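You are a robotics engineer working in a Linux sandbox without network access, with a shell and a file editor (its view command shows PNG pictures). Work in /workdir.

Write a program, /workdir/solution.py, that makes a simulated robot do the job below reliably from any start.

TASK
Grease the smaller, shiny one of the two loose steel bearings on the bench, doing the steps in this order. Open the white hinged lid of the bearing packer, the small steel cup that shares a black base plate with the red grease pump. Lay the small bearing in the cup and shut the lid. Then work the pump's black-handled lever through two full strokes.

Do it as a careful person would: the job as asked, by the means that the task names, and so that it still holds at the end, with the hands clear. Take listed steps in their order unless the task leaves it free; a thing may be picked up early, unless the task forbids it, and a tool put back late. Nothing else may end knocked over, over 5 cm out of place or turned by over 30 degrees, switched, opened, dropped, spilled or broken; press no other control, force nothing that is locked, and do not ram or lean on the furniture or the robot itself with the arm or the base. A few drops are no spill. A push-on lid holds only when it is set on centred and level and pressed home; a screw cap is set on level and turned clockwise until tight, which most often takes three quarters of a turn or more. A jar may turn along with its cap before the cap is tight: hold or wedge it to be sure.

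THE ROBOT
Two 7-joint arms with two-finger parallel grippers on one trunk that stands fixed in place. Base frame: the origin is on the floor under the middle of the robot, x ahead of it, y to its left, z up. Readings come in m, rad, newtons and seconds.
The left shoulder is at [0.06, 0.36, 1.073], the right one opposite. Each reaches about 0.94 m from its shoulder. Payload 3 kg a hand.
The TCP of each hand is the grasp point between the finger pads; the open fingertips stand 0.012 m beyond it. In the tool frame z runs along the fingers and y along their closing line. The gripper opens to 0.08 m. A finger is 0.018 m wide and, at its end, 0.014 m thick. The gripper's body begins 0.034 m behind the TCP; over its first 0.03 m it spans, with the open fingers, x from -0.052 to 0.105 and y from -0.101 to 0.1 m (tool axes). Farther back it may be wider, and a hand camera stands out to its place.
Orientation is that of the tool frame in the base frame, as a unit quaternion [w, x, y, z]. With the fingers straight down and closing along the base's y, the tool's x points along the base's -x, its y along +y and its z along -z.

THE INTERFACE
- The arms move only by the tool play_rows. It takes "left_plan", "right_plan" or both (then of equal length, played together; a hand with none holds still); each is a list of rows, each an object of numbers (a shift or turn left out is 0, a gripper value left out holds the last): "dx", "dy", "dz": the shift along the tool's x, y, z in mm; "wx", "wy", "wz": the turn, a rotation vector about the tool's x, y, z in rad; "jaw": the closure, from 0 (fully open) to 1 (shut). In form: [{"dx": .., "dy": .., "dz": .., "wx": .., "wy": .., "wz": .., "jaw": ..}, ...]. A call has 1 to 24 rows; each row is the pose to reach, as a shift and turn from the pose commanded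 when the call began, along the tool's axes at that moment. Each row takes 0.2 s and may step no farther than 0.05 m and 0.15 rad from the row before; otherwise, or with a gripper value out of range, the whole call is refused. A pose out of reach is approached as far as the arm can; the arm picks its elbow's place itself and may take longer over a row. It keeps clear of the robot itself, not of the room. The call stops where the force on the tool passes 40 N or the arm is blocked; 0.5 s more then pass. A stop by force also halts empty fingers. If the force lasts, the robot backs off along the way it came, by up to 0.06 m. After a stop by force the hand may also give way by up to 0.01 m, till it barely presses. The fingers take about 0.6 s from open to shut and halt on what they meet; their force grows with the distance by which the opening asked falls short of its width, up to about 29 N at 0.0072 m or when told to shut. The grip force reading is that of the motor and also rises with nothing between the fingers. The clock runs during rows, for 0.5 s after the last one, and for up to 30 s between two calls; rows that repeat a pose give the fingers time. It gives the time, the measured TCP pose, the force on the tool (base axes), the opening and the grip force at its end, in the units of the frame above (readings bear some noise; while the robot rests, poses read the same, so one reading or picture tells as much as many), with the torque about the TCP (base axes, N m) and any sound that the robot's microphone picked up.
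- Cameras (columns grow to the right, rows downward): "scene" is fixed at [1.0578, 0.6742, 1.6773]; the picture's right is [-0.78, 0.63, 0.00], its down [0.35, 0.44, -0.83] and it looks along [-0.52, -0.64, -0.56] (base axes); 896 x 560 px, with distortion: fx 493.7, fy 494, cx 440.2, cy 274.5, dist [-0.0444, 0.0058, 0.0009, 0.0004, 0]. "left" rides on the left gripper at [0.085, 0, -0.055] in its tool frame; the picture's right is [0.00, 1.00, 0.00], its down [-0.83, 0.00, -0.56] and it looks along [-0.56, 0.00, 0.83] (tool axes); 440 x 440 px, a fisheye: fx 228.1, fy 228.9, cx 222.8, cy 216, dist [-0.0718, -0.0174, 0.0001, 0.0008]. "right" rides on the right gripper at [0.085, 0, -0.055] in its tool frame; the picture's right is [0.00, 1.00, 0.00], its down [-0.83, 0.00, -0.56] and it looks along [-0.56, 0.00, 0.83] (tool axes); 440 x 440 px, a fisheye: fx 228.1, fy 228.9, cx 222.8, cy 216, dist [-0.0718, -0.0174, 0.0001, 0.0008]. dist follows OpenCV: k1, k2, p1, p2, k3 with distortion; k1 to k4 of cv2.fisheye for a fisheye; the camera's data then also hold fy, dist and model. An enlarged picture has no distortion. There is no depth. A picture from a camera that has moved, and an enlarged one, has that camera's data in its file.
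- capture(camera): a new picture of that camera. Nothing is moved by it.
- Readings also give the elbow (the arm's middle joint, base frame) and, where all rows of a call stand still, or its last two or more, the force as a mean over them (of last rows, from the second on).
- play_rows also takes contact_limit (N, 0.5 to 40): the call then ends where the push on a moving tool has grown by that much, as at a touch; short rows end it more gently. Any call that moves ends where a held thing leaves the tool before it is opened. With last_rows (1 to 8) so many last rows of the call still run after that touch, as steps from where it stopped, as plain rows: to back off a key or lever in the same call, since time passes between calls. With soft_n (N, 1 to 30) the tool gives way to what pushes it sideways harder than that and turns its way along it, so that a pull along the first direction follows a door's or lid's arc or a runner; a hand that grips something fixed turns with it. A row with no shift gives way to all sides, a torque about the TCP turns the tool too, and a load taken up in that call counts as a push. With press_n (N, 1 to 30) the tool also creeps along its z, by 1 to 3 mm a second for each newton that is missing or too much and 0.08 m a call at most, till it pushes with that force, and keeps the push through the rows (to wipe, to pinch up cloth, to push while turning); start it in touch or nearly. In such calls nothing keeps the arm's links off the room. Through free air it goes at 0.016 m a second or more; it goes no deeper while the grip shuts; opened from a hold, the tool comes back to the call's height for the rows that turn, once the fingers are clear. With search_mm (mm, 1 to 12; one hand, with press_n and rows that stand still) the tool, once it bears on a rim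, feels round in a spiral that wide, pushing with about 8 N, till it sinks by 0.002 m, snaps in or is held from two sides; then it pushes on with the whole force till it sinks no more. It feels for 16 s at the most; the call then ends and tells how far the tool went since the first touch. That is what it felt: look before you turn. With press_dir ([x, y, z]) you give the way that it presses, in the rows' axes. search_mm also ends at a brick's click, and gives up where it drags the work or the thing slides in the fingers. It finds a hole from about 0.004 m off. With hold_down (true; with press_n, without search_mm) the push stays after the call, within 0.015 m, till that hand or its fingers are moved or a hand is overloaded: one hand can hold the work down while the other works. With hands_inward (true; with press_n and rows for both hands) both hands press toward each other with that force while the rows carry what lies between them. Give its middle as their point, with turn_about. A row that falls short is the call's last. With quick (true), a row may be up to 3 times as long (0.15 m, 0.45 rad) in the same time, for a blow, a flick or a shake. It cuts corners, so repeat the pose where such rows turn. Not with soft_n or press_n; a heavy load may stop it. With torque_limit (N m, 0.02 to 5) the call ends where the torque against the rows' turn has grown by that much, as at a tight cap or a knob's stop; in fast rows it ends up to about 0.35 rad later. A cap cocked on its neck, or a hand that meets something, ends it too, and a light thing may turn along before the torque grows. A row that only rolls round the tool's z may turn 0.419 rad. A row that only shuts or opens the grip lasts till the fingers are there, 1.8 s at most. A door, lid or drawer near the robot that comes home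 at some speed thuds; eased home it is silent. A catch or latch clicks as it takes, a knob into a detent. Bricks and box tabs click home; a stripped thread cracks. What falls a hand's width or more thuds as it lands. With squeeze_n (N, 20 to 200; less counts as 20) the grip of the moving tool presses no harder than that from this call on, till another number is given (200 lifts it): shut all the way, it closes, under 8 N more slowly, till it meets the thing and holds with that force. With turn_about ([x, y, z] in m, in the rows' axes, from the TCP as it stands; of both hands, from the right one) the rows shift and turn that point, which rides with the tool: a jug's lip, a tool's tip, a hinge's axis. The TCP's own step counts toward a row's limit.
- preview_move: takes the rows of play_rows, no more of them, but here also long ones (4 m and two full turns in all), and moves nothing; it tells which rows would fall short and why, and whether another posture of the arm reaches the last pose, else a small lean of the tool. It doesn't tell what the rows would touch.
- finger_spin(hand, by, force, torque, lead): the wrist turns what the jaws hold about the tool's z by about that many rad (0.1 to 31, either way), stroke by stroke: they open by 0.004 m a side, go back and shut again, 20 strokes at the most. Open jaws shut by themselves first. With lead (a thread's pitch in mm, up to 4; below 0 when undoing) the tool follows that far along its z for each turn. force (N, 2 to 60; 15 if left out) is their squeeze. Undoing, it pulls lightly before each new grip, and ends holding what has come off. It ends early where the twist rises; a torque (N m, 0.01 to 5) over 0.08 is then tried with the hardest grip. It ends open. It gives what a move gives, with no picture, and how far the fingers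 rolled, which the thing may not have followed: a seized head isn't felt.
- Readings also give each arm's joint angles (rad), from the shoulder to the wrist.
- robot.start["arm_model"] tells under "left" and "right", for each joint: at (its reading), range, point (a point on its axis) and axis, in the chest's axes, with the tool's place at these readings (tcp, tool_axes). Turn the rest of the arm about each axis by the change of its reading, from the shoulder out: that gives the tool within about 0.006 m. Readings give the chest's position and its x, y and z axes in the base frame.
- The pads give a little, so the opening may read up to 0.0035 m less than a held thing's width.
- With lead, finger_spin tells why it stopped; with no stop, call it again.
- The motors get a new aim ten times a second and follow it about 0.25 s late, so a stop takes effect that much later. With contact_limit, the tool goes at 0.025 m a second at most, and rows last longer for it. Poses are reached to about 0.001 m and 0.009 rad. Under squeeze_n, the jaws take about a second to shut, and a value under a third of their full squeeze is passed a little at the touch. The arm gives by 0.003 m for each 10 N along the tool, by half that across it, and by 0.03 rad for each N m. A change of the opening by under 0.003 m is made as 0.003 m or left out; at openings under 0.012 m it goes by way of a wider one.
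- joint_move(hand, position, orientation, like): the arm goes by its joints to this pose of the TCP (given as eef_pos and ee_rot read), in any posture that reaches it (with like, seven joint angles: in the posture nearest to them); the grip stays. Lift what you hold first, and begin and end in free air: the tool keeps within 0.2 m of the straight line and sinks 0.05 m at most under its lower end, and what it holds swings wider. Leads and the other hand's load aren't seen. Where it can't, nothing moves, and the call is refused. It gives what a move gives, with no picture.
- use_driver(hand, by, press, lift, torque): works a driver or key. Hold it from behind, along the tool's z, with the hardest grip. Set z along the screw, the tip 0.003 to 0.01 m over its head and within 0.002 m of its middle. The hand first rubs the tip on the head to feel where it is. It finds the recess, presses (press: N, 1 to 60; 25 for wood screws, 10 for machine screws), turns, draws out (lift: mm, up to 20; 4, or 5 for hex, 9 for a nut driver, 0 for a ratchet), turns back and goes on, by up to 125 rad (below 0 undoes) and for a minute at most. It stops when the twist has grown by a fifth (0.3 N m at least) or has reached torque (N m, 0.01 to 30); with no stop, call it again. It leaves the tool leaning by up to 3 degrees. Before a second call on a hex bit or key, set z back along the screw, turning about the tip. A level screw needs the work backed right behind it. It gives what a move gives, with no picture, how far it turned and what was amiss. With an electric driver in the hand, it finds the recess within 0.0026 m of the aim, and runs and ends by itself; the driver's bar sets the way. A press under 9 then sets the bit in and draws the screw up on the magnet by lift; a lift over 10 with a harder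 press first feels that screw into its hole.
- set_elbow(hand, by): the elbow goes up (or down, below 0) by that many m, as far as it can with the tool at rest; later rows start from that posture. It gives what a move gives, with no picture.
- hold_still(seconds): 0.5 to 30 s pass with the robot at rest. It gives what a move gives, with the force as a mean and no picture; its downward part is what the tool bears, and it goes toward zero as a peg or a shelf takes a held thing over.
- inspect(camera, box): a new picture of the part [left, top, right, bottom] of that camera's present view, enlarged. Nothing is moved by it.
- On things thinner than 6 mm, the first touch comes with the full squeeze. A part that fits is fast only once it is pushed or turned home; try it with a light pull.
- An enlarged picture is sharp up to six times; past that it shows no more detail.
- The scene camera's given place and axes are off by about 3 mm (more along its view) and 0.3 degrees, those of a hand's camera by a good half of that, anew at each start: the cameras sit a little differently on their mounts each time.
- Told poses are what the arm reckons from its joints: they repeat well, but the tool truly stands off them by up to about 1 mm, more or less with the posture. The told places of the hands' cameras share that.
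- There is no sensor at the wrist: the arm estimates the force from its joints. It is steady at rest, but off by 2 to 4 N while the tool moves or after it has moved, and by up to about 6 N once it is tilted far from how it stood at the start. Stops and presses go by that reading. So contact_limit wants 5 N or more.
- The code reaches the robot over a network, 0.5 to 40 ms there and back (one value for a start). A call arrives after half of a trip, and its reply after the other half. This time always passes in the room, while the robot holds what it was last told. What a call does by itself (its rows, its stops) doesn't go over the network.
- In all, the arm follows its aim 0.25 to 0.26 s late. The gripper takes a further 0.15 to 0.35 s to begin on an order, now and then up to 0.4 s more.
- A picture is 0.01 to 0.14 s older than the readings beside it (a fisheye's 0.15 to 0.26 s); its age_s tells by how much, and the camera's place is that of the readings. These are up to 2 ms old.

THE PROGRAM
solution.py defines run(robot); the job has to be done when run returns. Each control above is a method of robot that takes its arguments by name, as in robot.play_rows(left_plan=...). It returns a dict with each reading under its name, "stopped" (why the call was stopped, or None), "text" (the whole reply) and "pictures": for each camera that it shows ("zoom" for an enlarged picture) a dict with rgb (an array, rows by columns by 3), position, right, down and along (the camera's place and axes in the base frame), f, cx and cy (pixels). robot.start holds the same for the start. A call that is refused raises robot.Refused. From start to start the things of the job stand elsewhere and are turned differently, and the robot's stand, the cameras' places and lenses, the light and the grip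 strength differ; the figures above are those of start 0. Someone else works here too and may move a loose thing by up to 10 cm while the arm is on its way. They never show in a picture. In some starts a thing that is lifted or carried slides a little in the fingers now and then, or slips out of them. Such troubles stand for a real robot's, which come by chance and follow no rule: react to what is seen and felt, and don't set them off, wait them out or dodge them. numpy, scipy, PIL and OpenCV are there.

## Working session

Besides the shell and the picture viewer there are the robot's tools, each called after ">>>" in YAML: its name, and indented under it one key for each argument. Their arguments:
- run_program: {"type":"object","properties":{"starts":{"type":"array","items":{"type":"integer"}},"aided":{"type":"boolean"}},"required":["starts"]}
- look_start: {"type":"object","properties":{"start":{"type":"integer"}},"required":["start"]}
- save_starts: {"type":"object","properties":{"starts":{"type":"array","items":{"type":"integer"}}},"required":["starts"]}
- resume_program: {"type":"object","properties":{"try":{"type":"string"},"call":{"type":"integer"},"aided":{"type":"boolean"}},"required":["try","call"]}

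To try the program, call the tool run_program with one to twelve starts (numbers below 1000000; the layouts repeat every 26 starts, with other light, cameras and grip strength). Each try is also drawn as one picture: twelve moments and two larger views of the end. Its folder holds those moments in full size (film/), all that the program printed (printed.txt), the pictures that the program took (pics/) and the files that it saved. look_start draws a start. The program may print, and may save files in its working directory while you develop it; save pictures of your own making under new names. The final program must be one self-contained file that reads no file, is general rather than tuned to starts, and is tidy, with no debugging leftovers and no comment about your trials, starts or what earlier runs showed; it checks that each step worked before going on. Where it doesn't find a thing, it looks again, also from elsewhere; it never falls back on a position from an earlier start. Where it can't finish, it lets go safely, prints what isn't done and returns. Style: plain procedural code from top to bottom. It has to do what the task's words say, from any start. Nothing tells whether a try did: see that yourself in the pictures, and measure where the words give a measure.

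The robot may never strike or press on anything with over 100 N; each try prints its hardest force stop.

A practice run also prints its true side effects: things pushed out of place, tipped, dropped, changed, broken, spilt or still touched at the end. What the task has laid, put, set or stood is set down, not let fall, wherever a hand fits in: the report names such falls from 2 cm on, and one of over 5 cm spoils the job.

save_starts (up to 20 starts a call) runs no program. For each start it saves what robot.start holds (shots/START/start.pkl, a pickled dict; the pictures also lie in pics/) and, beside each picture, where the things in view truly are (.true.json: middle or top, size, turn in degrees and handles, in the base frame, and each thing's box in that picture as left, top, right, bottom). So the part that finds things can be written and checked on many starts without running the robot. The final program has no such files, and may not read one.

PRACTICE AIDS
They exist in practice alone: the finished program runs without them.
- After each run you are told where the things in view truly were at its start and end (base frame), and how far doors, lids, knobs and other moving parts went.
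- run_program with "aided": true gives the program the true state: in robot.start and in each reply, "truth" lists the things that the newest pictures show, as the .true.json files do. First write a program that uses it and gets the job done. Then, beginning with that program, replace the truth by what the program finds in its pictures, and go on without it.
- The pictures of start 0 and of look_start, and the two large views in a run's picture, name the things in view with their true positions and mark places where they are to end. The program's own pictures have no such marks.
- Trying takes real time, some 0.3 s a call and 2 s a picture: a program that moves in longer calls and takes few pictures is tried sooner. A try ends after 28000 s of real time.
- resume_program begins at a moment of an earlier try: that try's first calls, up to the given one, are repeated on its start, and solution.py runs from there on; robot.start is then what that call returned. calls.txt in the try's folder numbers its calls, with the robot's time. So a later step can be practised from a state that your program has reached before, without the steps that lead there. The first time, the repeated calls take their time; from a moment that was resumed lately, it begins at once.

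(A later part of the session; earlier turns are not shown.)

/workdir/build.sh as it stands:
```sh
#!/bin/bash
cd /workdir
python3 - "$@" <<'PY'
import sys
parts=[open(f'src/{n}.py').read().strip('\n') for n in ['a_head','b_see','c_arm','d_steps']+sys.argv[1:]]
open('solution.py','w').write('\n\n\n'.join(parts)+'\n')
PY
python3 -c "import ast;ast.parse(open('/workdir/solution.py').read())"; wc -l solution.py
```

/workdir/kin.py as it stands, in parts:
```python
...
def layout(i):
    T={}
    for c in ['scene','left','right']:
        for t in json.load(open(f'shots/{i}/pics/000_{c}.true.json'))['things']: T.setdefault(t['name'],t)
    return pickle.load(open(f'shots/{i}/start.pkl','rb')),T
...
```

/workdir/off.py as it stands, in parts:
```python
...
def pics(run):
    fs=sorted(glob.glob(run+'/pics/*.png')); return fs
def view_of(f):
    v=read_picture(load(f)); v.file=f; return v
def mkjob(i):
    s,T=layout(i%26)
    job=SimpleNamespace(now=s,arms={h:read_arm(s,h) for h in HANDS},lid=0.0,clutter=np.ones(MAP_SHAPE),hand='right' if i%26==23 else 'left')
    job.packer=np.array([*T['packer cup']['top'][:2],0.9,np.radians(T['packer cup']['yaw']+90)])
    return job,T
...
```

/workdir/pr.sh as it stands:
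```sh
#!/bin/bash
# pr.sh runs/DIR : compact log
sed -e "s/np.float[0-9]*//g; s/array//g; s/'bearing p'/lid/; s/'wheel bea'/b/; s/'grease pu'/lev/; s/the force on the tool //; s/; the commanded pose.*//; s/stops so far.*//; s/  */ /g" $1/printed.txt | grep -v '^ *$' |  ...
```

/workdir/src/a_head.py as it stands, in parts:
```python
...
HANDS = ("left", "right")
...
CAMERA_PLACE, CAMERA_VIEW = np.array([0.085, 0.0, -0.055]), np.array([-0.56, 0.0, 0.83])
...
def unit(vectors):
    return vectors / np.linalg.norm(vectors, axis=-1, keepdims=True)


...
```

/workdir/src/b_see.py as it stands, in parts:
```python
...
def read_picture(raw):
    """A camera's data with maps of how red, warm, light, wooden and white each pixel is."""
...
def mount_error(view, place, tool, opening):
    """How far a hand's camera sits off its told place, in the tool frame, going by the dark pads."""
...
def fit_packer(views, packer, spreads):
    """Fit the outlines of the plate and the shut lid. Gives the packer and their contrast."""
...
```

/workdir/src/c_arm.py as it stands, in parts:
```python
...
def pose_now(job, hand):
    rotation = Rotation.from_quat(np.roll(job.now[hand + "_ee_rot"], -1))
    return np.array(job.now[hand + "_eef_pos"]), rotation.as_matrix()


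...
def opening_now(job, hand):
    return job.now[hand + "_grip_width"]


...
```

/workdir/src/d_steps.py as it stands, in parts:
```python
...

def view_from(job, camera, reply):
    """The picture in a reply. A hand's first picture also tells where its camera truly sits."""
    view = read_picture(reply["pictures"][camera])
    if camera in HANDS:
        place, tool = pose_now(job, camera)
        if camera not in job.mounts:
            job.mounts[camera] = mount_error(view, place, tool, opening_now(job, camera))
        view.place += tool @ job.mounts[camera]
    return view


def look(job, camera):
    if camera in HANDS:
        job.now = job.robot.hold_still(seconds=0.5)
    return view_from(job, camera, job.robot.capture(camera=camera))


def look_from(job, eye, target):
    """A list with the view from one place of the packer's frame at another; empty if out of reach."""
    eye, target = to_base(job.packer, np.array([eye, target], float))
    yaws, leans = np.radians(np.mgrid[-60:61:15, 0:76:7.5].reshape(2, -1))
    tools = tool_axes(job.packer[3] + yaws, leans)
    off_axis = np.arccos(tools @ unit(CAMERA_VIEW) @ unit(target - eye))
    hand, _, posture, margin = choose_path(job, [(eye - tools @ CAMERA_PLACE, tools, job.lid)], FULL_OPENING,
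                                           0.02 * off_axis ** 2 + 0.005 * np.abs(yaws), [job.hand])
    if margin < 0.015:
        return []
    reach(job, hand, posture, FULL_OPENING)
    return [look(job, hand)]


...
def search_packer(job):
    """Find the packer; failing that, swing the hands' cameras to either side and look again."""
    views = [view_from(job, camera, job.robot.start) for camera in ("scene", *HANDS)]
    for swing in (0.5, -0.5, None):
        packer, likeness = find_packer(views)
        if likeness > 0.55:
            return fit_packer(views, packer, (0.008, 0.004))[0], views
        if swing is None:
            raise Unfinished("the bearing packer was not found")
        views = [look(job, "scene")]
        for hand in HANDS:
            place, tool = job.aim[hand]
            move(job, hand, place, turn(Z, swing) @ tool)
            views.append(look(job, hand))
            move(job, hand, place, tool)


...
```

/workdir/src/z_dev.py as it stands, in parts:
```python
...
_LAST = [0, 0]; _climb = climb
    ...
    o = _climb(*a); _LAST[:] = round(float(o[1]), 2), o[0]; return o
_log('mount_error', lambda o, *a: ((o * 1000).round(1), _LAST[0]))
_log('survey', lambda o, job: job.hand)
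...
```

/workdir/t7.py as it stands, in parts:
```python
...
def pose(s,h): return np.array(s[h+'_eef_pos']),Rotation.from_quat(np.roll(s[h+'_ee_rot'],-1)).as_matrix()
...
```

>>> run_program:
  starts: [11,13,14,15,16,17,18,19,20,22,24,25]
  aided: true

```text
start 11: the program ran to its end; ended at 196 s after 128 calls; force stops 0; side effects: none; picture: runs/015_start11/film.png
truly, at the start (base frame, m): bearing packer lid middle [0.797, 0.07, 0.974], turned to -0.0 degrees (shut 0.0, open 105.0); wheel bearing middle [0.843, 0.206, 0.907], turned 144.0 degrees; packer cup top [0.8, 0.07, 0.95], turned -90.0 degrees; grease pump lever middle [0.703, -0.06, 1.172], turned to -0.0 degrees (shut 0.0, open 30.0)
truly, at the end (base frame, m): bearing packer lid middle [0.797, 0.07, 0.974], turned to -0.0 degrees (shut 0.0, open 105.0); packer cup top [0.8, 0.07, 0.95], turned -90.0 degrees; grease pump lever middle [0.703, -0.06, 1.172], turned to -0.0 degrees (shut 0.0, open 30.0)
truly, parts that move: bearing packer lid turns from 0 (shut) to 105 (open) degrees: -0 at the start, -0 to 105 on the way, -0 at the end; grease pump lever turns from 0 (shut) to 30 (open) degrees: -0 at the start, -0 to 30 on the way, -0 at the end; bearing heater switch turns from 0 (shut) to 50 (open) degrees: -0 at the start, -0 to -0 on the way, -0 at the end; plug drawer slides from 0 (shut) to 312 (open) mm: 0 at the start, 0 to 0 on the way, 0 at the end; spray bottle trigger turns from 0 (shut) to 20 (open) degrees: -0 at the start, -0 to -0 on the way, -0 at the end; tire pump handle slides from 0 (shut) to 150 (open) mm: -0 at the start, -0 to -0 on the way, -0 at the end; exhaust fan switch turns from 0 (shut) to 50 (open) degrees: -0 at the start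, -0 to -0 on the way, -0 at the end

start 13: the program ran to its end; ended at 192 s after 132 calls; force stops 0; side effects: none; picture: runs/015_start13/film.png
truly, at the start (base frame, m): bearing packer lid middle [0.797, 0.12, 0.974], turned to -0.0 degrees (shut 0.0, open 105.0); wheel bearing middle [0.784, 0.308, 0.907], turned -48.0 degrees; packer cup top [0.8, 0.12, 0.95], turned -90.0 degrees; grease pump lever middle [0.703, -0.01, 1.172], turned to -0.0 degrees (shut 0.0, open 30.0)
truly, at the end (base frame, m): bearing packer lid middle [0.797, 0.12, 0.974], turned to -0.0 degrees (shut 0.0, open 105.0); packer cup top [0.8, 0.12, 0.95], turned -90.0 degrees; grease pump lever middle [0.703, -0.01, 1.172], turned to -0.0 degrees (shut 0.0, open 30.0)
truly, parts that move: bearing packer lid turns from 0 (shut) to 105 (open) degrees: -0 at the start, -0 to 105 on the way, -0 at the end; grease pump lever turns from 0 (shut) to 30 (open) degrees: -0 at the start, -0 to 30 on the way, -0 at the end; bearing heater switch turns from 0 (shut) to 50 (open) degrees: -0 at the start, -0 to -0 on the way, -0 at the end; plug drawer slides from 0 (shut) to 312 (open) mm: 0 at the start, 0 to 0 on the way, 0 at the end; spray bottle trigger turns from 0 (shut) to 20 (open) degrees: -0 at the start, -0 to -0 on the way, -0 at the end; tire pump handle slides from 0 (shut) to 150 (open) mm: -0 at the start, -0 to -0 on the way, -0 at the end

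start 14: the program ran to its end; ended at 159 s after 103 calls; force stops 0; side effects: none; picture: runs/015_start14/film.png
truly, at the start (base frame, m): bearing packer lid middle [0.747, 0.12, 0.974], turned to -0.0 degrees (shut 0.0, open 105.0); wheel bearing middle [0.612, 0.238, 0.907], turned 19.0 degrees; packer cup top [0.75, 0.12, 0.95], turned -90.0 degrees; grease pump lever middle [0.653, -0.01, 1.172], turned to -0.0 degrees (shut 0.0, open 30.0)
truly, at the end (base frame, m): bearing packer lid middle [0.747, 0.12, 0.974], turned to -0.0 degrees (shut 0.0, open 105.0); packer cup top [0.75, 0.12, 0.95], turned -90.0 degrees; grease pump lever middle [0.653, -0.01, 1.172], turned to -0.0 degrees (shut 0.0, open 30.0)
truly, parts that move: bearing packer lid turns from 0 (shut) to 105 (open) degrees: -0 at the start, -0 to 105 on the way, -0 at the end; grease pump lever turns from 0 (shut) to 30 (open) degrees: -0 at the start, -0 to 30 on the way, -0 at the end; bearing heater switch turns from 0 (shut) to 50 (open) degrees: -0 at the start, -0 to -0 on the way, -0 at the end; plug drawer slides from 0 (shut) to 312 (open) mm: 0 at the start, 0 to 0 on the way, 0 at the end; spray bottle trigger turns from 0 (shut) to 20 (open) degrees: -0 at the start, -0 to -0 on the way, -0 at the end; tire pump handle slides from 0 (shut) to 150 (open) mm: -0 at the start, -0 to -0 on the way, -0 at the end; exhaust fan switch turns from 0 (shut) to 50 (open) degrees: -0 at the start, -0 to -0 on the way, -0 at the end

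start 15: the program ran to its end; ended at 155 s after 101 calls; force stops 0; side effects: none; picture: runs/015_start15/film.png
truly, at the start (base frame, m): bearing packer lid middle [0.797, 0.07, 0.974], turned to -0.0 degrees (shut 0.0, open 105.0); wheel bearing middle [0.815, 0.279, 0.907], turned -75.0 degrees; packer cup top [0.8, 0.07, 0.95], turned -90.0 degrees; grease pump lever middle [0.703, -0.06, 1.172], turned to -0.0 degrees (shut 0.0, open 30.0)
truly, at the end (base frame, m): bearing packer lid middle [0.797, 0.07, 0.974], turned to -0.0 degrees (shut 0.0, open 105.0); packer cup top [0.8, 0.07, 0.95], turned -90.0 degrees; grease pump lever middle [0.703, -0.06, 1.172], turned to -0.0 degrees (shut 0.0, open 30.0)
truly, parts that move: bearing packer lid turns from 0 (shut) to 105 (open) degrees: -0 at the start, -0 to 105 on the way, -0 at the end; grease pump lever turns from 0 (shut) to 30 (open) degrees: -0 at the start, -0 to 30 on the way, -0 at the end; bearing heater switch turns from 0 (shut) to 50 (open) degrees: -0 at the start, -0 to -0 on the way, -0 at the end; plug drawer slides from 0 (shut) to 312 (open) mm: 0 at the start, 0 to 0 on the way, 0 at the end; spray bottle trigger turns from 0 (shut) to 20 (open) degrees: -0 at the start, -0 to -0 on the way, -0 at the end; tire pump handle slides from 0 (shut) to 150 (open) mm: -0 at the start, -0 to -0 on the way, -0 at the end; exhaust fan switch turns from 0 (shut) to 50 (open) degrees: -0 at the start, -0 to -0 on the way, -0 at the end

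start 16: the program ran to its end; ended at 208 s after 145 calls; force stops 0; side effects: none; picture: runs/015_start16/film.png
truly, at the start (base frame, m): bearing packer lid middle [0.797, 0.07, 0.974], turned to -0.0 degrees (shut 0.0, open 105.0); wheel bearing middle [0.861, 0.188, 0.907], turned -137.0 degrees; packer cup top [0.8, 0.07, 0.95], turned -90.0 degrees; grease pump lever middle [0.703, -0.06, 1.172], turned to -0.0 degrees (shut 0.0, open 30.0)
truly, at the end (base frame, m): bearing packer lid middle [0.797, 0.07, 0.974], turned to -0.0 degrees (shut 0.0, open 105.0); packer cup top [0.8, 0.07, 0.95], turned -90.0 degrees; grease pump lever middle [0.703, -0.06, 1.172], turned to -0.0 degrees (shut 0.0, open 30.0)
truly, parts that move: bearing packer lid turns from 0 (shut) to 105 (open) degrees: -0 at the start, -0 to 105 on the way, -0 at the end; grease pump lever turns from 0 (shut) to 30 (open) degrees: -0 at the start, -0 to 30 on the way, -0 at the end; bearing heater switch turns from 0 (shut) to 50 (open) degrees: -0 at the start, -0 to -0 on the way, -0 at the end; plug drawer slides from 0 (shut) to 312 (open) mm: 0 at the start, 0 to 0 on the way, 0 at the end; spray bottle trigger turns from 0 (shut) to 20 (open) degrees: -0 at the start, -0 to -0 on the way, -0 at the end; tire pump handle slides from 0 (shut) to 150 (open) mm: -0 at the start, -0 to -0 on the way, -0 at the end; exhaust fan switch turns from 0 (shut) to 50 (open) degrees: -0 at the start, -0 to -0 on the way, -0 at the end

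start 17: the program ran to its end; ended at 154 s after 101 calls; force stops 0; side effects: none; picture: runs/015_start17/film.png
truly, at the start (base frame, m): bearing packer lid middle [0.797, 0.07, 0.974], turned to -0.0 degrees (shut 0.0, open 105.0); wheel bearing middle [0.704, 0.272, 0.907], turned -81.0 degrees; packer cup top [0.8, 0.07, 0.95], turned -90.0 degrees; grease pump lever middle [0.703, -0.06, 1.172], turned to -0.0 degrees (shut 0.0, open 30.0)
truly, at the end (base frame, m): bearing packer lid middle [0.797, 0.07, 0.974], turned to -0.0 degrees (shut 0.0, open 105.0); packer cup top [0.8, 0.07, 0.95], turned -90.0 degrees; grease pump lever middle [0.703, -0.06, 1.172], turned to -0.0 degrees (shut 0.0, open 30.0)
truly, parts that move: bearing packer lid turns from 0 (shut) to 105 (open) degrees: -0 at the start, -0 to 105 on the way, -0 at the end; grease pump lever turns from 0 (shut) to 30 (open) degrees: -0 at the start, -0 to 30 on the way, -0 at the end; bearing heater switch turns from 0 (shut) to 50 (open) degrees: -0 at the start, -0 to -0 on the way, -0 at the end; plug drawer slides from 0 (shut) to 312 (open) mm: 0 at the start, 0 to 0 on the way, 0 at the end; spray bottle trigger turns from 0 (shut) to 20 (open) degrees: -0 at the start, -0 to -0 on the way, -0 at the end; tire pump handle slides from 0 (shut) to 150 (open) mm: -0 at the start, -0 to -0 on the way, -0 at the end; exhaust fan switch turns from 0 (shut) to 50 (open) degrees: -0 at the start, -0 to -0 on the way, -0 at the end

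start 18: the program ran to its end; ended at 160 s after 104 calls; force stops 0; side effects: none; picture: runs/015_start18/film.png
truly, at the start (base frame, m): bearing packer lid middle [0.797, 0.07, 0.974], turned to -0.0 degrees (shut 0.0, open 105.0); wheel bearing middle [0.656, 0.382, 0.907], turned 73.0 degrees; packer cup top [0.8, 0.07, 0.95], turned -90.0 degrees; grease pump lever middle [0.703, -0.06, 1.172], turned to -0.0 degrees (shut 0.0, open 30.0)
truly, at the end (base frame, m): bearing packer lid middle [0.797, 0.07, 0.974], turned to -0.0 degrees (shut 0.0, open 105.0); packer cup top [0.8, 0.07, 0.95], turned -90.0 degrees; grease pump lever middle [0.703, -0.06, 1.172], turned to -0.0 degrees (shut 0.0, open 30.0)
truly, parts that move: bearing packer lid turns from 0 (shut) to 105 (open) degrees: -0 at the start, -0 to 105 on the way, -0 at the end; grease pump lever turns from 0 (shut) to 30 (open) degrees: -0 at the start, -0 to 30 on the way, -0 at the end; bearing heater switch turns from 0 (shut) to 50 (open) degrees: -0 at the start, -0 to -0 on the way, -0 at the end; plug drawer slides from 0 (shut) to 312 (open) mm: 0 at the start, 0 to 0 on the way, 0 at the end; spray bottle trigger turns from 0 (shut) to 20 (open) degrees: -0 at the start, -0 to -0 on the way, -0 at the end; tire pump handle slides from 0 (shut) to 150 (open) mm: -0 at the start, -0 to -0 on the way, -0 at the end; gasket drawer slides from 0 (shut) to 312 (open) mm: 0 at the start, 0 to 0 on the way, 0 at the end; exhaust fan switch turns from 0 (shut) to 50 (open) degrees: -0 at the start, -0 to -0 on the way, -0 at the end

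start 19: the program ran to its end; ended at 187 s after 122 calls; force stops 0; side effects: none; picture: runs/015_start19/film.png
truly, at the start (base frame, m): bearing packer lid middle [0.797, 0.07, 0.974], turned to -0.0 degrees (shut 0.0, open 105.0); wheel bearing middle [0.755, 0.266, 0.907], turned -92.0 degrees; packer cup top [0.8, 0.07, 0.95], turned -90.0 degrees; grease pump lever middle [0.703, -0.06, 1.172], turned to -0.0 degrees (shut 0.0, open 30.0)
truly, at the end (base frame, m): bearing packer lid middle [0.797, 0.07, 0.974], turned to -0.0 degrees (shut 0.0, open 105.0); packer cup top [0.8, 0.07, 0.95], turned -90.0 degrees; grease pump lever middle [0.703, -0.06, 1.172], turned to -0.0 degrees (shut 0.0, open 30.0)
truly, parts that move: bearing packer lid turns from 0 (shut) to 105 (open) degrees: -0 at the start, -0 to 105 on the way, -0 at the end; grease pump lever turns from 0 (shut) to 30 (open) degrees: -0 at the start, -0 to 30 on the way, -0 at the end; bearing heater switch turns from 0 (shut) to 50 (open) degrees: -0 at the start, -0 to -0 on the way, -0 at the end; plug drawer slides from 0 (shut) to 312 (open) mm: 0 at the start, 0 to 0 on the way, 0 at the end; spray bottle trigger turns from 0 (shut) to 20 (open) degrees: -0 at the start, -0 to -0 on the way, -0 at the end; tire pump handle slides from 0 (shut) to 150 (open) mm: -0 at the start, -0 to -0 on the way, -0 at the end; exhaust fan switch turns from 0 (shut) to 50 (open) degrees: -0 at the start, -0 to -0 on the way, -0 at the end

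start 20: the program ran to its end; ended at 170 s after 117 calls; force stops 0; side effects: none; picture: runs/015_start20/film.png
truly, at the start (base frame, m): bearing packer lid middle [0.847, 0.07, 0.974], turned to -0.0 degrees (shut 0.0, open 105.0); wheel bearing middle [0.698, 0.396, 0.907], turned 175.0 degrees; packer cup top [0.85, 0.07, 0.95], turned -90.0 degrees; grease pump lever middle [0.753, -0.06, 1.172], turned to -0.0 degrees (shut 0.0, open 30.0)
truly, at the end (base frame, m): bearing packer lid middle [0.847, 0.07, 0.974], turned to -0.0 degrees (shut 0.0, open 105.0); packer cup top [0.85, 0.07, 0.95], turned -90.0 degrees; grease pump lever middle [0.753, -0.06, 1.172], turned to -0.0 degrees (shut 0.0, open 30.0)
truly, parts that move: bearing packer lid turns from 0 (shut) to 105 (open) degrees: -0 at the start, -0 to 105 on the way, -0 at the end; grease pump lever turns from 0 (shut) to 30 (open) degrees: -0 at the start, -0 to 30 on the way, -0 at the end; bearing heater switch turns from 0 (shut) to 50 (open) degrees: -0 at the start, -0 to -0 on the way, -0 at the end; plug drawer slides from 0 (shut) to 312 (open) mm: 0 at the start, 0 to 0 on the way, 0 at the end; spray bottle trigger turns from 0 (shut) to 20 (open) degrees: -0 at the start, -0 to -0 on the way, -0 at the end; tire pump handle slides from 0 (shut) to 150 (open) mm: -0 at the start, -0 to -0 on the way, -0 at the end; gasket drawer slides from 0 (shut) to 312 (open) mm: 0 at the start, 0 to 0 on the way, 0 at the end; exhaust fan switch turns from 0 (shut) to 50 (open) degrees: -0 at the start, -0 to -0 on the way, -0 at the end

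start 22: the program ran to its end; ended at 177 s after 119 calls; force stops 0; side effects: none; picture: runs/015_start22/film.png
truly, at the start (base frame, m): bearing packer lid middle [0.797, 0.02, 0.974], turned to -0.0 degrees (shut 0.0, open 105.0); wheel bearing middle [0.707, 0.286, 0.907], turned 156.0 degrees; packer cup top [0.8, 0.02, 0.95], turned -90.0 degrees; grease pump lever middle [0.703, -0.11, 1.172], turned to -0.0 degrees (shut 0.0, open 30.0)
truly, at the end (base frame, m): bearing packer lid middle [0.797, 0.02, 0.974], turned to -0.0 degrees (shut 0.0, open 105.0); packer cup top [0.8, 0.02, 0.95], turned -90.0 degrees; grease pump lever middle [0.703, -0.11, 1.172], turned to -0.0 degrees (shut 0.0, open 30.0)
truly, parts that move: bearing packer lid turns from 0 (shut) to 105 (open) degrees: -0 at the start, -0 to 105 on the way, -0 at the end; grease pump lever turns from 0 (shut) to 30 (open) degrees: -0 at the start, -0 to 30 on the way, -0 at the end; bearing heater switch turns from 0 (shut) to 50 (open) degrees: -0 at the start, -0 to -0 on the way, -0 at the end; plug drawer slides from 0 (shut) to 312 (open) mm: 0 at the start, 0 to 0 on the way, 0 at the end; spray bottle trigger turns from 0 (shut) to 20 (open) degrees: -0 at the start, -0 to -0 on the way, -0 at the end; tire pump handle slides from 0 (shut) to 150 (open) mm: -0 at the start, -0 to -0 on the way, -0 at the end; exhaust fan switch turns from 0 (shut) to 50 (open) degrees: -0 at the start, -0 to -0 on the way, -0 at the end

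start 24: the program ran to its end; ended at 159 s after 105 calls; force stops 0; side effects: none; picture: runs/015_start24/film.png
truly, at the start (base frame, m): bearing packer lid middle [0.797, 0.07, 0.974], turned to -0.0 degrees (shut 0.0, open 105.0); wheel bearing middle [0.666, 0.096, 0.907], turned 45.0 degrees; packer cup top [0.8, 0.07, 0.95], turned -90.0 degrees; grease pump lever middle [0.703, -0.06, 1.172], turned to -0.0 degrees (shut 0.0, open 30.0)
truly, at the end (base frame, m): bearing packer lid middle [0.797, 0.07, 0.974], turned to -0.0 degrees (shut 0.0, open 105.0); packer cup top [0.8, 0.07, 0.95], turned -90.0 degrees; grease pump lever middle [0.703, -0.06, 1.172], turned to -0.0 degrees (shut 0.0, open 30.0)
truly, parts that move: bearing packer lid turns from 0 (shut) to 105 (open) degrees: -0 at the start, -0 to 105 on the way, -0 at the end; grease pump lever turns from 0 (shut) to 30 (open) degrees: -0 at the start, -0 to 30 on the way, -0 at the end; bearing heater switch turns from 0 (shut) to 50 (open) degrees: -0 at the start, -0 to -0 on the way, -0 at the end; plug drawer slides from 0 (shut) to 312 (open) mm: 0 at the start, 0 to 0 on the way, 0 at the end; spray bottle trigger turns from 0 (shut) to 20 (open) degrees: -0 at the start, -0 to -0 on the way, -0 at the end; tire pump handle slides from 0 (shut) to 150 (open) mm: -0 at the start, -0 to -0 on the way, -0 at the end; exhaust fan switch turns from 0 (shut) to 50 (open) degrees: -0 at the start, -0 to -0 on the way, -0 at the end

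start 25: the program ran to its end; ended at 162 s after 104 calls; force stops 0; side effects: none; picture: runs/015_start25/film.png
truly, at the start (base frame, m): bearing packer lid middle [0.797, 0.12, 0.974], turned to -0.0 degrees (shut 0.0, open 105.0); wheel bearing middle [0.724, 0.329, 0.907], turned -56.0 degrees; packer cup top [0.8, 0.12, 0.95], turned -90.0 degrees; grease pump lever middle [0.703, -0.01, 1.172], turned to -0.0 degrees (shut 0.0, open 30.0)
truly, at the end (base frame, m): bearing packer lid middle [0.797, 0.12, 0.974], turned to -0.0 degrees (shut 0.0, open 105.0); packer cup top [0.8, 0.12, 0.95], turned -90.0 degrees; grease pump lever middle [0.703, -0.01, 1.172], turned to -0.0 degrees (shut 0.0, open 30.0)
truly, parts that move: bearing packer lid turns from 0 (shut) to 105 (open) degrees: -0 at the start, -0 to 105 on the way, -0 at the end; grease pump lever turns from 0 (shut) to 30 (open) degrees: -0 at the start, -0 to 30 on the way, -0 at the end; bearing heater switch turns from 0 (shut) to 50 (open) degrees: -0 at the start, -0 to -0 on the way, -0 at the end; plug drawer slides from 0 (shut) to 312 (open) mm: 0 at the start, 0 to 0 on the way, 0 at the end; spray bottle trigger turns from 0 (shut) to 20 (open) degrees: -0 at the start, -0 to -0 on the way, -0 at the end; tire pump handle slides from 0 (shut) to 150 (open) mm: -0 at the start, -0 to -0 on the way, -0 at the end; exhaust fan switch turns from 0 (shut) to 50 (open) degrees: -0 at the start, -0 to -0 on the way, -0 at the end
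```

```bash
cd /workdir; sed -i "s/out+= \[re.sub(r' p=.\* g=\\\\S+','',l)\[:90\] for l in L if /L=[re.sub(r' stops so far.*','',l) for l in L]; out+= [re.sub(r' p=.* g=\\\\S+','',l)[:90] for l in L if /" sm.py; python3 sm.py 015
```

```text
015_start11 pk0.7,-1.2,-1.,-0.1,0.27 m=l39,l63,l82,l13,l73,l39,l13,r85 lid=0.0,103.5,0.0 carry(l m13 l-22 y150>150) finNone0.0 pickF carry(l m13 l38 y60>-15) pickT bearT stroT stroT Fmax 26#124 Fj 4 dj 0.05#99 b=0.802,0.07,0.957,0 OK
015_start13 pk4.5,-1.,1.,0.,0.26 m=l33,l63,l77,l13,l31,l27,l13,r36 lid=0.0,103.5,0.0 carry(l m17 l38 y30>-15) pickT finNone0.0 bearF carry(l m17 l38 y30>-15) pickT bearT stroT stroT Fmax 24#128 Fj 3 dj 0.11#59 b=0.802,0.118,0.957,0 #48 t=66.9 play l n=16 stopped in row 4 left hand: the held thing left the tool; the comma OK
015_start14 pk-0.2,1.5,-1.5,0.1,0.26 m=l31,l63,l50,l13,l62,l13,r97 lid=0.0,105.0,0.0 carry(l m17 l38 y0>-15) pickT bearT stroT stroT Fmax 22#89 Fj 4 dj 0.05#7 b=0.751,0.119,0.957,0 OK
015_start15 pk-0.8,0.5,-2.5,0.,0.25 m=l59,l63,l82,l13,l62,l13,r87 lid=0.0,103.5,0.0 carry(l m17 l38 y45>-15) pickT bearT stroT stroT Fmax 19#97 Fj 3 dj 0.06#78 b=0.801,0.07,0.957,0 OK
015_start16 pk3.,-0.7,0.5,0.,0.26 m=l50,l63,l82,l13,l68,l68,l60,l13,r80 lid=0.0,105.0,0.0 carry(l m9 l-15 y135>150) pickT finNone0.0 bearF carry(l m9 l-15 y135>150) finNone0.0 pickF carry(l m17 l38 y30>-15) pickT bearT stroT stroT Fmax 27#131 Fj 3 dj 0.05#116 b=0.801,0.07,0.957,0 #46 t=63.6 play l n=17 stopped in row 4 left hand: the held thing left the tool; the comma OK
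015_start17 pk1.8,2.3,-0.5,0.1,0.26 m=l58,l63,l82,l13,l78,l13,r80 lid=0.0,103.5,0.0 carry(l m17 l38 y-15>-15) pickT bearT stroT stroT Fmax 23#97 Fj 3 dj 0.06#33 b=0.801,0.071,0.957,0 OK
015_start18 pk-0.8,-1.,-1.,-0.3,0.25 m=l56,l63,l82,l13,l37,l13,r87 lid=0.0,105.0,0.0 carry(l m17 l38 y0>-15) pickT bearT stroT stroT Fmax 27#100 Fj 4 dj 0.05#60 b=0.801,0.069,0.957,0 OK
015_start19 pk4.5,2.3,0.5,0.1,0.26 m=l63,l63,l61,l13,l67,l31,l13,r75 lid=0.0,103.5,0.0 carry(l m17 l38 y15>-15) finNone0.0 pickF carry(l m4 l45 y60>-15) pickT bearT stroT stroT Fmax 23#108 Fj 2 dj 0.12#2 b=0.801,0.07,0.957,0 OK
015_start20 pk-0.5,-1.2,-1.5,-0.3,0.27 m=l60,l63,l82,l14,l40,l69,l14,r53 lid=0.0,105.0,0.0 carry(l m17 l38 y0>-15) finNone0.0 pickF carry(l m17 l38 y0>-15) pickT bearT stroT stroT Fmax 22#113 Fj 4 dj 0.12#33 b=0.851,0.07,0.957,0 OK
015_start22 pk4.,1.5,-0.,0.,0.27 m=l65,l63,l54,l13,l60,l68,l13,r93 lid=0.0,105.0,0.0 carry(l m16 l38 y0>-15) finNone0.0 pickF carry(l m17 l38 y0>-15) pickT bearT stroT stroT Fmax 26#115 Fj 3 dj 0.11#10 b=0.802,0.02,0.957,0 OK
015_start24 pk2.5,-3.2,-0.8,0.,0.26 m=l59,l63,l82,l13,l59,l13,r83 lid=0.0,105.0,0.0 carry(l m17 l38 y-15>-15) pickT bearT stroT stroT Fmax 21#101 Fj 3 dj 0.04#39 b=0.802,0.068,0.957,0 OK
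015_start25 pk1.7,1.5,-1.3,-0.,0.26 m=l61,l63,l53,l13,l61,l13,r40 lid=0.0,105.0,0.0 carry(l m17 l38 y0>-15) pickT bearT stroT stroT Fmax 28#100 Fj 4 dj 0.14#10 b=0.802,0.121,0.957,0 OK
```

```bash
cd /workdir; for i in 11 13 15 19 22; do ./pr.sh runs/015_start$i | grep 'mount_error' | tr '\n' ' '; echo; done; cat > t9.py <<'E'
from t7 import *
al=unit(CAMERA_VIEW); A=np.array([Y,np.cross(al,Y),al])
E0=[];E1=[]
for run in sorted(glob.glob('runs/015_start*')):
    i=int(run.split('start')[1]); job,T=mkjob(i); F=pics(run); h=job.hand
    V=[view_of(f) for f in F[3:6]]; V0=view_of(run+f'/pics/000_{h}.png')
    def tl(v):
        tool=v.axes.T@A; return v.place-tool@CAMERA_PLACE,tool
    S=np.array([mount_error(v,*tl(v),0.08) for v in [V0]+V]); S1=mount_error(V0,*pose(job.now,h),0.08)
    sc=np.array([1e3,1e3,1e3,57.3])
    p0=fit_packer(V,job.packer+[.003,-.003,.002,0],(0.004,0.002))[0]
    for v in V: v.place=v.place+tl(v)[1]@S[0]
    p1=fit_packer(V,job.packer+[.003,-.003,.002,0],(0.004,0.002))[0]
    E0.append((p0-job.packer)*sc);E1.append((p1-job.packer)*sc)
    print(i,(S[0]*1000).round(1),(S1*1000).round(1),'spread',(S.std(0)*1000).round(1),E0[-1].round(1),E1[-1].round(1))
print(np.mean(E0,0),np.std(E0,0),np.mean(E1,0),np.std(E1,0))
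E
python3 t9.py
```

```text
mount_error [0.0s]: (([-3.6, 1. , 4. ]), 0.45) mount_error [0.0s]: (([ 0.1, -0.9, -2.5]), 0.48) 
mount_error [0.0s]: (([ 0.2, -2.1, 1.1]), 0.43) mount_error [0.0s]: (([-2.5, 0.9, 0.6]), 0.45) 
mount_error [0.0s]: (([-1.4, 1.9, 2. ]), 0.44) mount_error [0.0s]: (([ 0.6, -1.2, -2.3]), 0.43) 
mount_error [0.0s]: (([2. , 0.6, 0.5]), 0.48) mount_error [0.0s]: (([-0.4, -0.1, 1.4]), 0.43) 
mount_error [0.1s]: (([-0.6, -0.1, 3. ]), 0.47) mount_error [0.0s]: (([ 1.4, 0.6, -2.5]), 0.38) 
11 [-2.6  0.6  2.4] [-3.6  1.   4. ] spread [0.1 0.1 0.1] [ 0.5 -0.5  3.2 -0.1] [ 0.2 -1.   0.2 -0.1]
13 [-1.2 -2.3  0. ] [ 0.2 -2.1  1.1] spread [0.1 0.  0.2] [ 3.5 -3.3  1.2  0. ] [ 2.8 -1.   0.5  0. ]
14 [ 1.2  1.6 -0.5] [0.2 1.4 0.9] spread [0.1 0.  0.1] [-1.   2.8 -1.2  0.1] [-0.2  1.3 -0.3  0.1]
15 [-0.5  2.3  0.9] [-1.4  1.9  2. ] spread [0.1 0.  0.1] [-1.   2.3 -0.5 -0.1] [-1.   0.  -1.5  0. ]
16 [ 2.4  0.  -2.1] [ 3.3  0.8 -1.2] spread [0.1 0.  0.1] [ 1.2  0.3 -2.   0.1] [1.8 0.  0.2 0. ]
17 [-1.9  0.8 -0.8] [-1.9 -0.6  0.4] spread [0.  0.  0.1] [3.  1.5 0.8 0.1] [1.  0.8 0.  0.1]
18 [-0.1  3.   0.9] [-1.4  3.4  2.4] spread [0.1 0.1 0.1] [-1.5  2.3  1.3 -0.1] [-1.  -0.8  0.5 -0.1]
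19 [ 0.8  1.1 -0.8] [2.  0.6 0.5] spread [0.  0.  0.1] [ 2.5  3.  -0.2  0.1] [2.7 1.8 0.5 0.1]
20 [ 1.6 -0.8 -1.5] [ 0.8 -0.2 -0.4] spread [0.1 0.1 0.1] [-1.  -1.3 -2.  -0.3] [-0.7 -0.8 -0.5 -0.3]
22 [-1.9  0.4  1.9] [-0.6 -0.1  3. ] spread [0.1 0.  0.1] [2.5 1.3 2.2 0. ] [ 2.2  1.  -0.2  0. ]
24 [ 0.6 -0.5 -1.1] [1.1 0.6 0.2] spread [0.1 0.  0.1] [ 1.5 -2.5 -1.2  0. ] [ 1.2 -2.3 -0.5  0. ]
25 [-0.4  1.5  0.6] [0.6 0.5 1.6] spread [0.  0.  0.1] [ 0.2  1.8 -0.7  0. ] [ 0.2  0.5 -1.2  0. ]
[ 0.875  0.625  0.063 -0.012] [1.682 1.991 1.614 0.137] [ 0.771 -0.042 -0.187 -0.012] [1.336 1.103 0.638 0.123]
```

```bash
cd /workdir; cat > t10.py <<'E'
from t7 import *
al=unit(CAMERA_VIEW); A=np.array([Y,np.cross(al,Y),al])
for i in (0,1,11,13,15,19,22):
    s,T=layout(i)
    for h in HANDS:
        v=view_of(f'shots/{i}/pics/000_{h}.png'); p,t=pose(s,h)
        print(i,h,((v.place-p)@t*1000).round(1),(Rotation.from_matrix(v.axes@t@A.T).as_rotvec()*1000).round(1), s[h+'_eef_pos'],s[h+'_ee_rot'], np.round(s['arm_model'][h]['tcp'],4))
E
python3 t10.py; head -c 1500 runs/015_start13/calls.txt
```

```text
0 left [ 85.7  -0.9 -55.8] [3.5 0.8 0.7] [0.4337, 0.2172, 1.4028] [0.0, 0.0, 1.0, 0.0] [0.434 0.217 0.33 ]
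0 right [ 85.5   0.1 -54.7] [2.9 2.6 0.2] [0.398, -0.1003, 1.4031] [0.001, -0.001, 1.0, 0.001] [ 0.398 -0.1    0.33 ]
1 left [ 84.7  -1.  -55.6] [3.8 0.7 1.2] [0.3076, 0.1345, 1.4745] [0.0, 0.001, 1.0, 0.0] [0.308 0.134 0.401]
1 right [ 85.1  -0.5 -54.5] [3.2 2.1 0.5] [0.3145, -0.1188, 1.4756] [0.002, 0.001, 1.0, 0.002] [ 0.315 -0.119  0.403]
11 left [ 86.1  -0.1 -56.3] [ 4.   1.3 -1. ] [0.3008, 0.1491, 1.4896] [0.0, 0.0, 1.0, 0.0] [0.301 0.149 0.417]
11 right [ 85.6   0.  -54.5] [ 3.6 -0.1 -0.3] [0.3148, -0.1185, 1.4558] [0.0, 0.001, 1.0, -0.001] [ 0.315 -0.118  0.383]
13 left [ 83.7  -0.3 -55.8] [ 2.9 -1.3 -0.5] [0.3027, 0.1438, 1.4628] [0.0, 0.002, 1.0, -0.002] [0.303 0.144 0.39 ]
13 right [ 84.6  -0.4 -54.6] [ 3.1 -0.1  0.5] [0.3166, -0.1118, 1.4769] [0.0, 0.0, 1.0, 0.0] [ 0.317 -0.112  0.404]
15 left [ 85.9   0.5 -55.9] [ 2.   1.4 -0.3] [0.4104, 0.2583, 1.4021] [-0.001, 0.0, 1.0, 0.0] [0.41  0.258 0.329]
15 right [ 85.1   0.2 -55. ] [ 2.  -0.5  0.8] [0.3255, -0.082, 1.4601] [0.0, 0.001, 1.0, -0.001] [ 0.326 -0.082  0.387]
19 left [ 83.9   0.7 -56.1] [ 2.6  0.7 -0.9] [0.4438, 0.281, 1.4333] [0.001, -0.001, 1.0, 0.0] [0.444 0.281 0.36 ]
19 right [ 84.4   0.  -54.4] [ 4.2 -0.8 -0.6] [0.3913, -0.1239, 1.4032] [0.0, 0.0, 1.0, 0.0] [ 0.391 -0.124  0.33 ]
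22 left [ 84.    0.7 -55.9] [ 3.7  0.9 -1.2] [0.4248, 0.2349, 1.4031] [0.001, -0.001, 1.0, 0.0] [0.425 0.235 0.33 ]
22 right [ 84.6  -0.1 -54.8] [ 5.3  0.2 -0.4] [0.3803, -0.1538, 1.4234] [0.0, 0.0, 1.0, 0.0] [ 0.38  -0.154  0.35 ]
1 1.6 s play_rows
2 7.1 s joint_move
3 8.1 s hold_still
4 8.1 s capture
5 8.8 s play_rows
6 9.8 s joint_move
7 11.5 s joint_move
8 12.5 s hold_still
9 12.5 s capture
10 13.2 s play_rows
11 16.5 s joint_move
12 17.5 s hold_still
13 17.5 s capture
14 19.9 s play_rows
15 20.9 s joint_move
16 23.5 s joint_move
17 26.0 s play_rows
18 28.3 s play_rows
19 33.6 s play_rows
20 34.5 s play_rows
21 35.4 s play_rows
22 36.3 s play_rows
23 37.2 s play_rows
24 39.1 s play_rows
25 40.8 s play_rows
26 41.8 s hold_still
27 41.8 s capture
28 41.9 s capture
29 43.0 s hold_still
30 43.0 s capture
31 44.0 s hold_still
32 44.0 s capture
33 45.5 s play_rows
34 47.8 s joint_move
35 49.4 s joint_move
36 50.4 s hold_still
37 50.5 s capture
38 53.7 s play_rows
39 55.5 s joint_move
40 56.9 s joint_move
41 57.9 s hold_still
42 57.9 s capture
43 61.0 s play_rows
44 62.0 s hold_still
45 62.0 s capture
46 63.9 s play_rows
47 65.7 s play_rows
48 66.9 s play_rows
49 68.8 s play_rows
50 69.8 s hold_still
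51 69.8 s capture
52 69.8 s capture
53 70.8 s hold_still
54 70.8 s capture
55 71.8 s hold_still
56 71.8 s capture
57 73.5 s play_rows
58 74.5 s joint_move
59 76.7 s joint_move
60 77.6 s joint_move
61 78.6 s hold_still
62 78.6 s capture
63 81.2 s play_rows
64 82.2 s joint_move
65 84.5 s joint_move
66 85.7 s joint_move
67 86.7 s hold_still
68 86.7 s capture
69 89.8 s play_rows
70 90.8 s hold_still
71 90.8 s capture
72 92.7 s play_rows
73 94.3 s play_rows
74 98.0 s play_rows
75 99.0 s hold_still
76 99.0 s capture
```

```bash
cd /workdir; python3 - <<'E'
s=open('src/d_steps.py').read()
old=s[s.index("def view_from("):s.index("def look_from(")]
new='''def look(job, camera):
    """A new view. A hand's first one also tells where its camera truly sits."""
    job.now = job.robot.hold_still(seconds=0.5)
    view = read_picture(job.robot.capture(camera=camera)["pictures"][camera])
    if camera in HANDS:
        place, tool = pose_now(job, camera)
        if camera not in job.mounts:
            job.mounts[camera] = mount_error(view, place, tool, opening_now(job, camera))
        view.place += tool @ job.mounts[camera]
    return view


'''
s=s.replace(old,new)
s=s.replace('''views = [view_from(job, camera, job.robot.start) for camera in ("scene", *HANDS)]''','''views = [read_picture(raw) for raw in job.robot.start["pictures"].values()]''')
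open('src/d_steps.py','w').write(s)
s=open('src/z_dev.py').read()
s=s.replace("((o * 1000).round(1), _LAST[0]))","((o * 1000).round(1), _LAST[0], 'told', ((a[0].place - a[1]) @ a[2] * 1000).round(1), a[3]))")
open('src/z_dev.py','w').write(s)
E
./build.sh z_dev; ./pr.sh runs/015_start16 | sed -n '/plan_carry/,/bearing_in_cup.*True/p' | grep -v 'capture \(scene\|right\)' | cut -c1-150 | head -60
```

```text
1035 solution.py
plan_carry [1.2s]: ('left', 'margin', (0.009), 'lean', -15, 'yaws', [135, 150], 'mid', ([-0.0198, 0.0593, 0.1024]), 'bearing', ([0.0605, 0.1185, 0.014
 #37 t=49.9 play l n=1 p=[0.0262 0.1152 0.2138] F=[1.3, 0.5, 0.3] w=0.0719 g=0.1 
 #38 t=53.5 join l dj=0.04 p=[0.0606 0.1189 0.0918] F=[1.1, -0.1, 0.5] w=0.0719 g=0.1 
 #40 capture left {lid: 105.0, b: ([0.861, 0.188, 0.907], 0), lev: -0.0}
find_bearing [0.0s]: ((([0.8605, 0.1898, 0.9145]), 'err mm', ([-0.5, 1.8, 0.5])), 0.43)
 #41 t=57.6 play l n=13 p=[0.0573 0.1202 0.0426] F=[1.3, 0.7, 0.3] w=0.0719 g=0.1 
 #43 capture left {lid: 105.0, b: ([0.861, 0.188, 0.907], 0), lev: -0.0}
find_bearing [0.0s]: ((([0.8595, 0.1913, 0.9145]), 'err mm', ([-1.5, 3.3, 0.5])), 0.27)
 #44 t=60.6 play l n=7 p=[0.0564 0.1218 0.0169] F=[1.9, 0.1, 2.7] w=0.0719 g=0.0 
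 #45 t=62.2 play l n=1 p=[0.0564 0.1217 0.0169] F=[1.7, -0.2, 2.2] w=0.0475 g=26.9 
pick_bearing [0.1s]: True
 #46 t=63.6 play l n=17 p=[0.0602 0.1183 0.0882] F=[1.5, -1.0, -0.4] w=0.0018 g=0.0 stopped in row 4 (left hand): the held thing left the tool
 #47 t=65.5 play l n=2 p=[0.06 0.1179 0.1235] F=[1.5, 1.0, 1.0] w=0.0 g=18.3 
 #49 capture left {lid: 105.0, b: ([0.863, 0.189, 0.907], 0), lev: -0.0}
find_bearing [0.0s]: (None, 0.0)
bearing_in_cup [0.0s]: False
 #52 capture left {lid: 105.0, b: ([0.863, 0.189, 0.907], 0), lev: -0.0}
find_bearing [0.3s]: ((([0.863 , 0.1903, 0.9145]), 'err mm', ([0. , 1.3, 0.5])), 0.47)
choose_path [0.0s]: ('left', 48, ([ 0.25, 0.52, -0.03, 1.4 , -0.16, 0.72, -2.82]), (0.068))
 #55 t=70.5 play l n=1 p=[0.0601 0.1179 0.1232] F=[1.4, 1.2, 0.8] w=0.08 g=0.0 
 #56 t=74.1 join l dj=0.01 p=[0.0342 0.1212 0.2147] F=[2.9, 0.2, -0.6] w=0.08 g=0.1 
 #58 capture left {lid: 105.0, b: ([0.863, 0.189, 0.907], 0), lev: -0.0}
find_bearing [0.0s]: ((([0.8655, 0.1878, 0.9145]), 'err mm', ([ 2.5, -1.2, 0.5])), 0.41)
plan_carry [1.2s]: ('left', 'margin', (0.009), 'lean', -15, 'yaws', [135, 150], 'mid', ([-0.0187, 0.0593, 0.1024]), 'bearing', ([0.0625, 0.1185, 0.014
 #59 t=77.8 play l n=1 p=[0.034 0.1212 0.2143] F=[2.4, 0.1, -0.3] w=0.072 g=0.1 
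 #60 t=81.5 join l dj=0.01 p=[0.0622 0.1178 0.0924] F=[1.7, -0.1, 0.4] w=0.072 g=0.0 
 #62 capture left {lid: 105.0, b: ([0.863, 0.189, 0.907], 0), lev: -0.0}
find_bearing [0.0s]: ((([0.8625, 0.1903, 0.9145]), 'err mm', ([-0.5, 1.3, 0.5])), 0.44)
 #63 t=85.6 play l n=13 p=[0.0598 0.1208 0.0416] F=[2.2, -1.3, 0.7] w=0.072 g=0.1 
 #65 capture left {lid: 105.0, b: ([0.865, 0.241, 0.907], 0), lev: -0.0}
find_bearing [0.0s]: (None, 0.0)
 #66 t=87.8 play l n=3 p=[0.0622 0.1184 0.0915] F=[1.1, 1.6, -1.0] w=0.072 g=0.0 
pick_bearing [0.1s]: False
 #69 capture left {lid: 105.0, b: ([0.865, 0.241, 0.907], 0), lev: -0.0}
find_bearing [0.3s]: ((([0.8635, 0.2418, 0.9145]), 'err mm', ([-1.5, 0.8, 0.5])), 0.44)
choose_path [0.0s]: ('left', 48, ([ 0.18, 0.48, -0.03, 1.46, -0.11, 0.68, -2.91]), (0.06))
 #72 t=91.3 play l n=1 p=[0.0623 0.1184 0.092 ] F=[0.7, 0.8, 0.6] w=0.08 g=0.0 
 #73 t=95.1 join l dj=0.02 p=[0.0193 0.1756 0.3316] F=[2.6, -1.1, 1.1] w=0.08 g=0.1 
 #74 t=96.1 join l dj=0.04 p=[0.0342 0.1727 0.2141] F=[2.7, 0.6, 0.9] w=0.08 g=0.2 
 #76 capture left {lid: 105.0, b: ([0.865, 0.241, 0.907], 0), lev: -0.0}
find_bearing [0.0s]: ((([0.8675, 0.2403, 0.9145]), 'err mm', ([ 2.5, -0.7, 0.5])), 0.43)
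plan_carry [1.2s]: ('left', 'margin', (0.017), 'lean', 38, 'yaws', [30, -15], 'mid', ([0.0323, 0.1355, 0.1235]), 'bearing', ([0.0645, 0.171 , 0.014 ])
 #77 t=99.8 play l n=1 p=[0.0342 0.1728 0.2138] F=[3.0, 0.6, 0.8] w=0.072 g=0.0 
 #78 t=101.8 join l dj=0.01 p=[0.0668 0.1705 0.2163] F=[1.6, -0.7, -0.3] w=0.072 g=0.1 
 #79 t=102.8 join l dj=0.01 p=[0.0647 0.1703 0.0938] F=[1.8, -1.3, -0.5] w=0.072 g=0.0 
 #81 capture left {lid: 105.0, b: ([0.865, 0.241, 0.907], 0), lev: -0.0}
find_bearing [0.0s]: ((([0.8675, 0.2408, 0.9145]), 'err mm', ([ 2.5, -0.2, 0.5])), 0.49)
 #82 t=106.9 play l n=13 p=[0.0643 0.1714 0.043 ] F=[2.1, -1.5, 0.0] w=0.072 g=0.0 
 #84 capture left {lid: 105.0, b: ([0.865, 0.241, 0.907], 0), lev: -0.0}
find_bearing [0.0s]: ((([0.8685, 0.2413, 0.9145]), 'err mm', ([3.5, 0.3, 0.5])), 0.39)
 #85 t=109.9 play l n=7 p=[0.0652 0.1718 0.0183] F=[1.8, -0.6, 0.5] w=0.072 g=0.0 
 #86 t=111.5 play l n=1 p=[0.0652 0.1719 0.018 ] F=[2.0, -0.9, 1.2] w=0.0466 g=26.4 
pick_bearing [0.1s]: True
 #87 t=116.0 play l n=20 p=[ 0.0005 -0.0005 0.1144] F=[1.3, 0.6, -1.4] w=0.0466 g=27.1 
 #89 capture left {lid: 105.0, b: ([0.801, 0.07, 1.003], 0), lev: -0.0}
fit_bearing [0.0s]: ((([0.8025, 0.0684, 1.01 ]), 'err mm', ([ 1.5, -1.6, -0. ])), 'moved', ([-0.5, -0.9, -0.5]), 'tilt', ([0.03, 0.02]), 0.24)
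 #90 t=117.8 play l n=1 p=[0.0005 0.0009 0.1141] F=[1.2, -0.5, -2.1] w=0.0466 g=26.7 
 #91 t=120.7 play l n=12 p=[0.0006 0.0013 0.0908] F=[2.2, 0.4, -0.6] w=0.0466 g=27.3 
 #93 capture left {lid: 105.0, b: ([0.801, 0.071, 0.98], 0), lev: -0.0}
fit_bearing [0.1s]: ((([0.8021, 0.07 , 0.9856]), 'err mm', ([ 1.1, -1. , -1.4])), 'moved', ([-1.4, -0.2, -1.9]), 'tilt', ([-0.02, 0.01]), 0.17)
```

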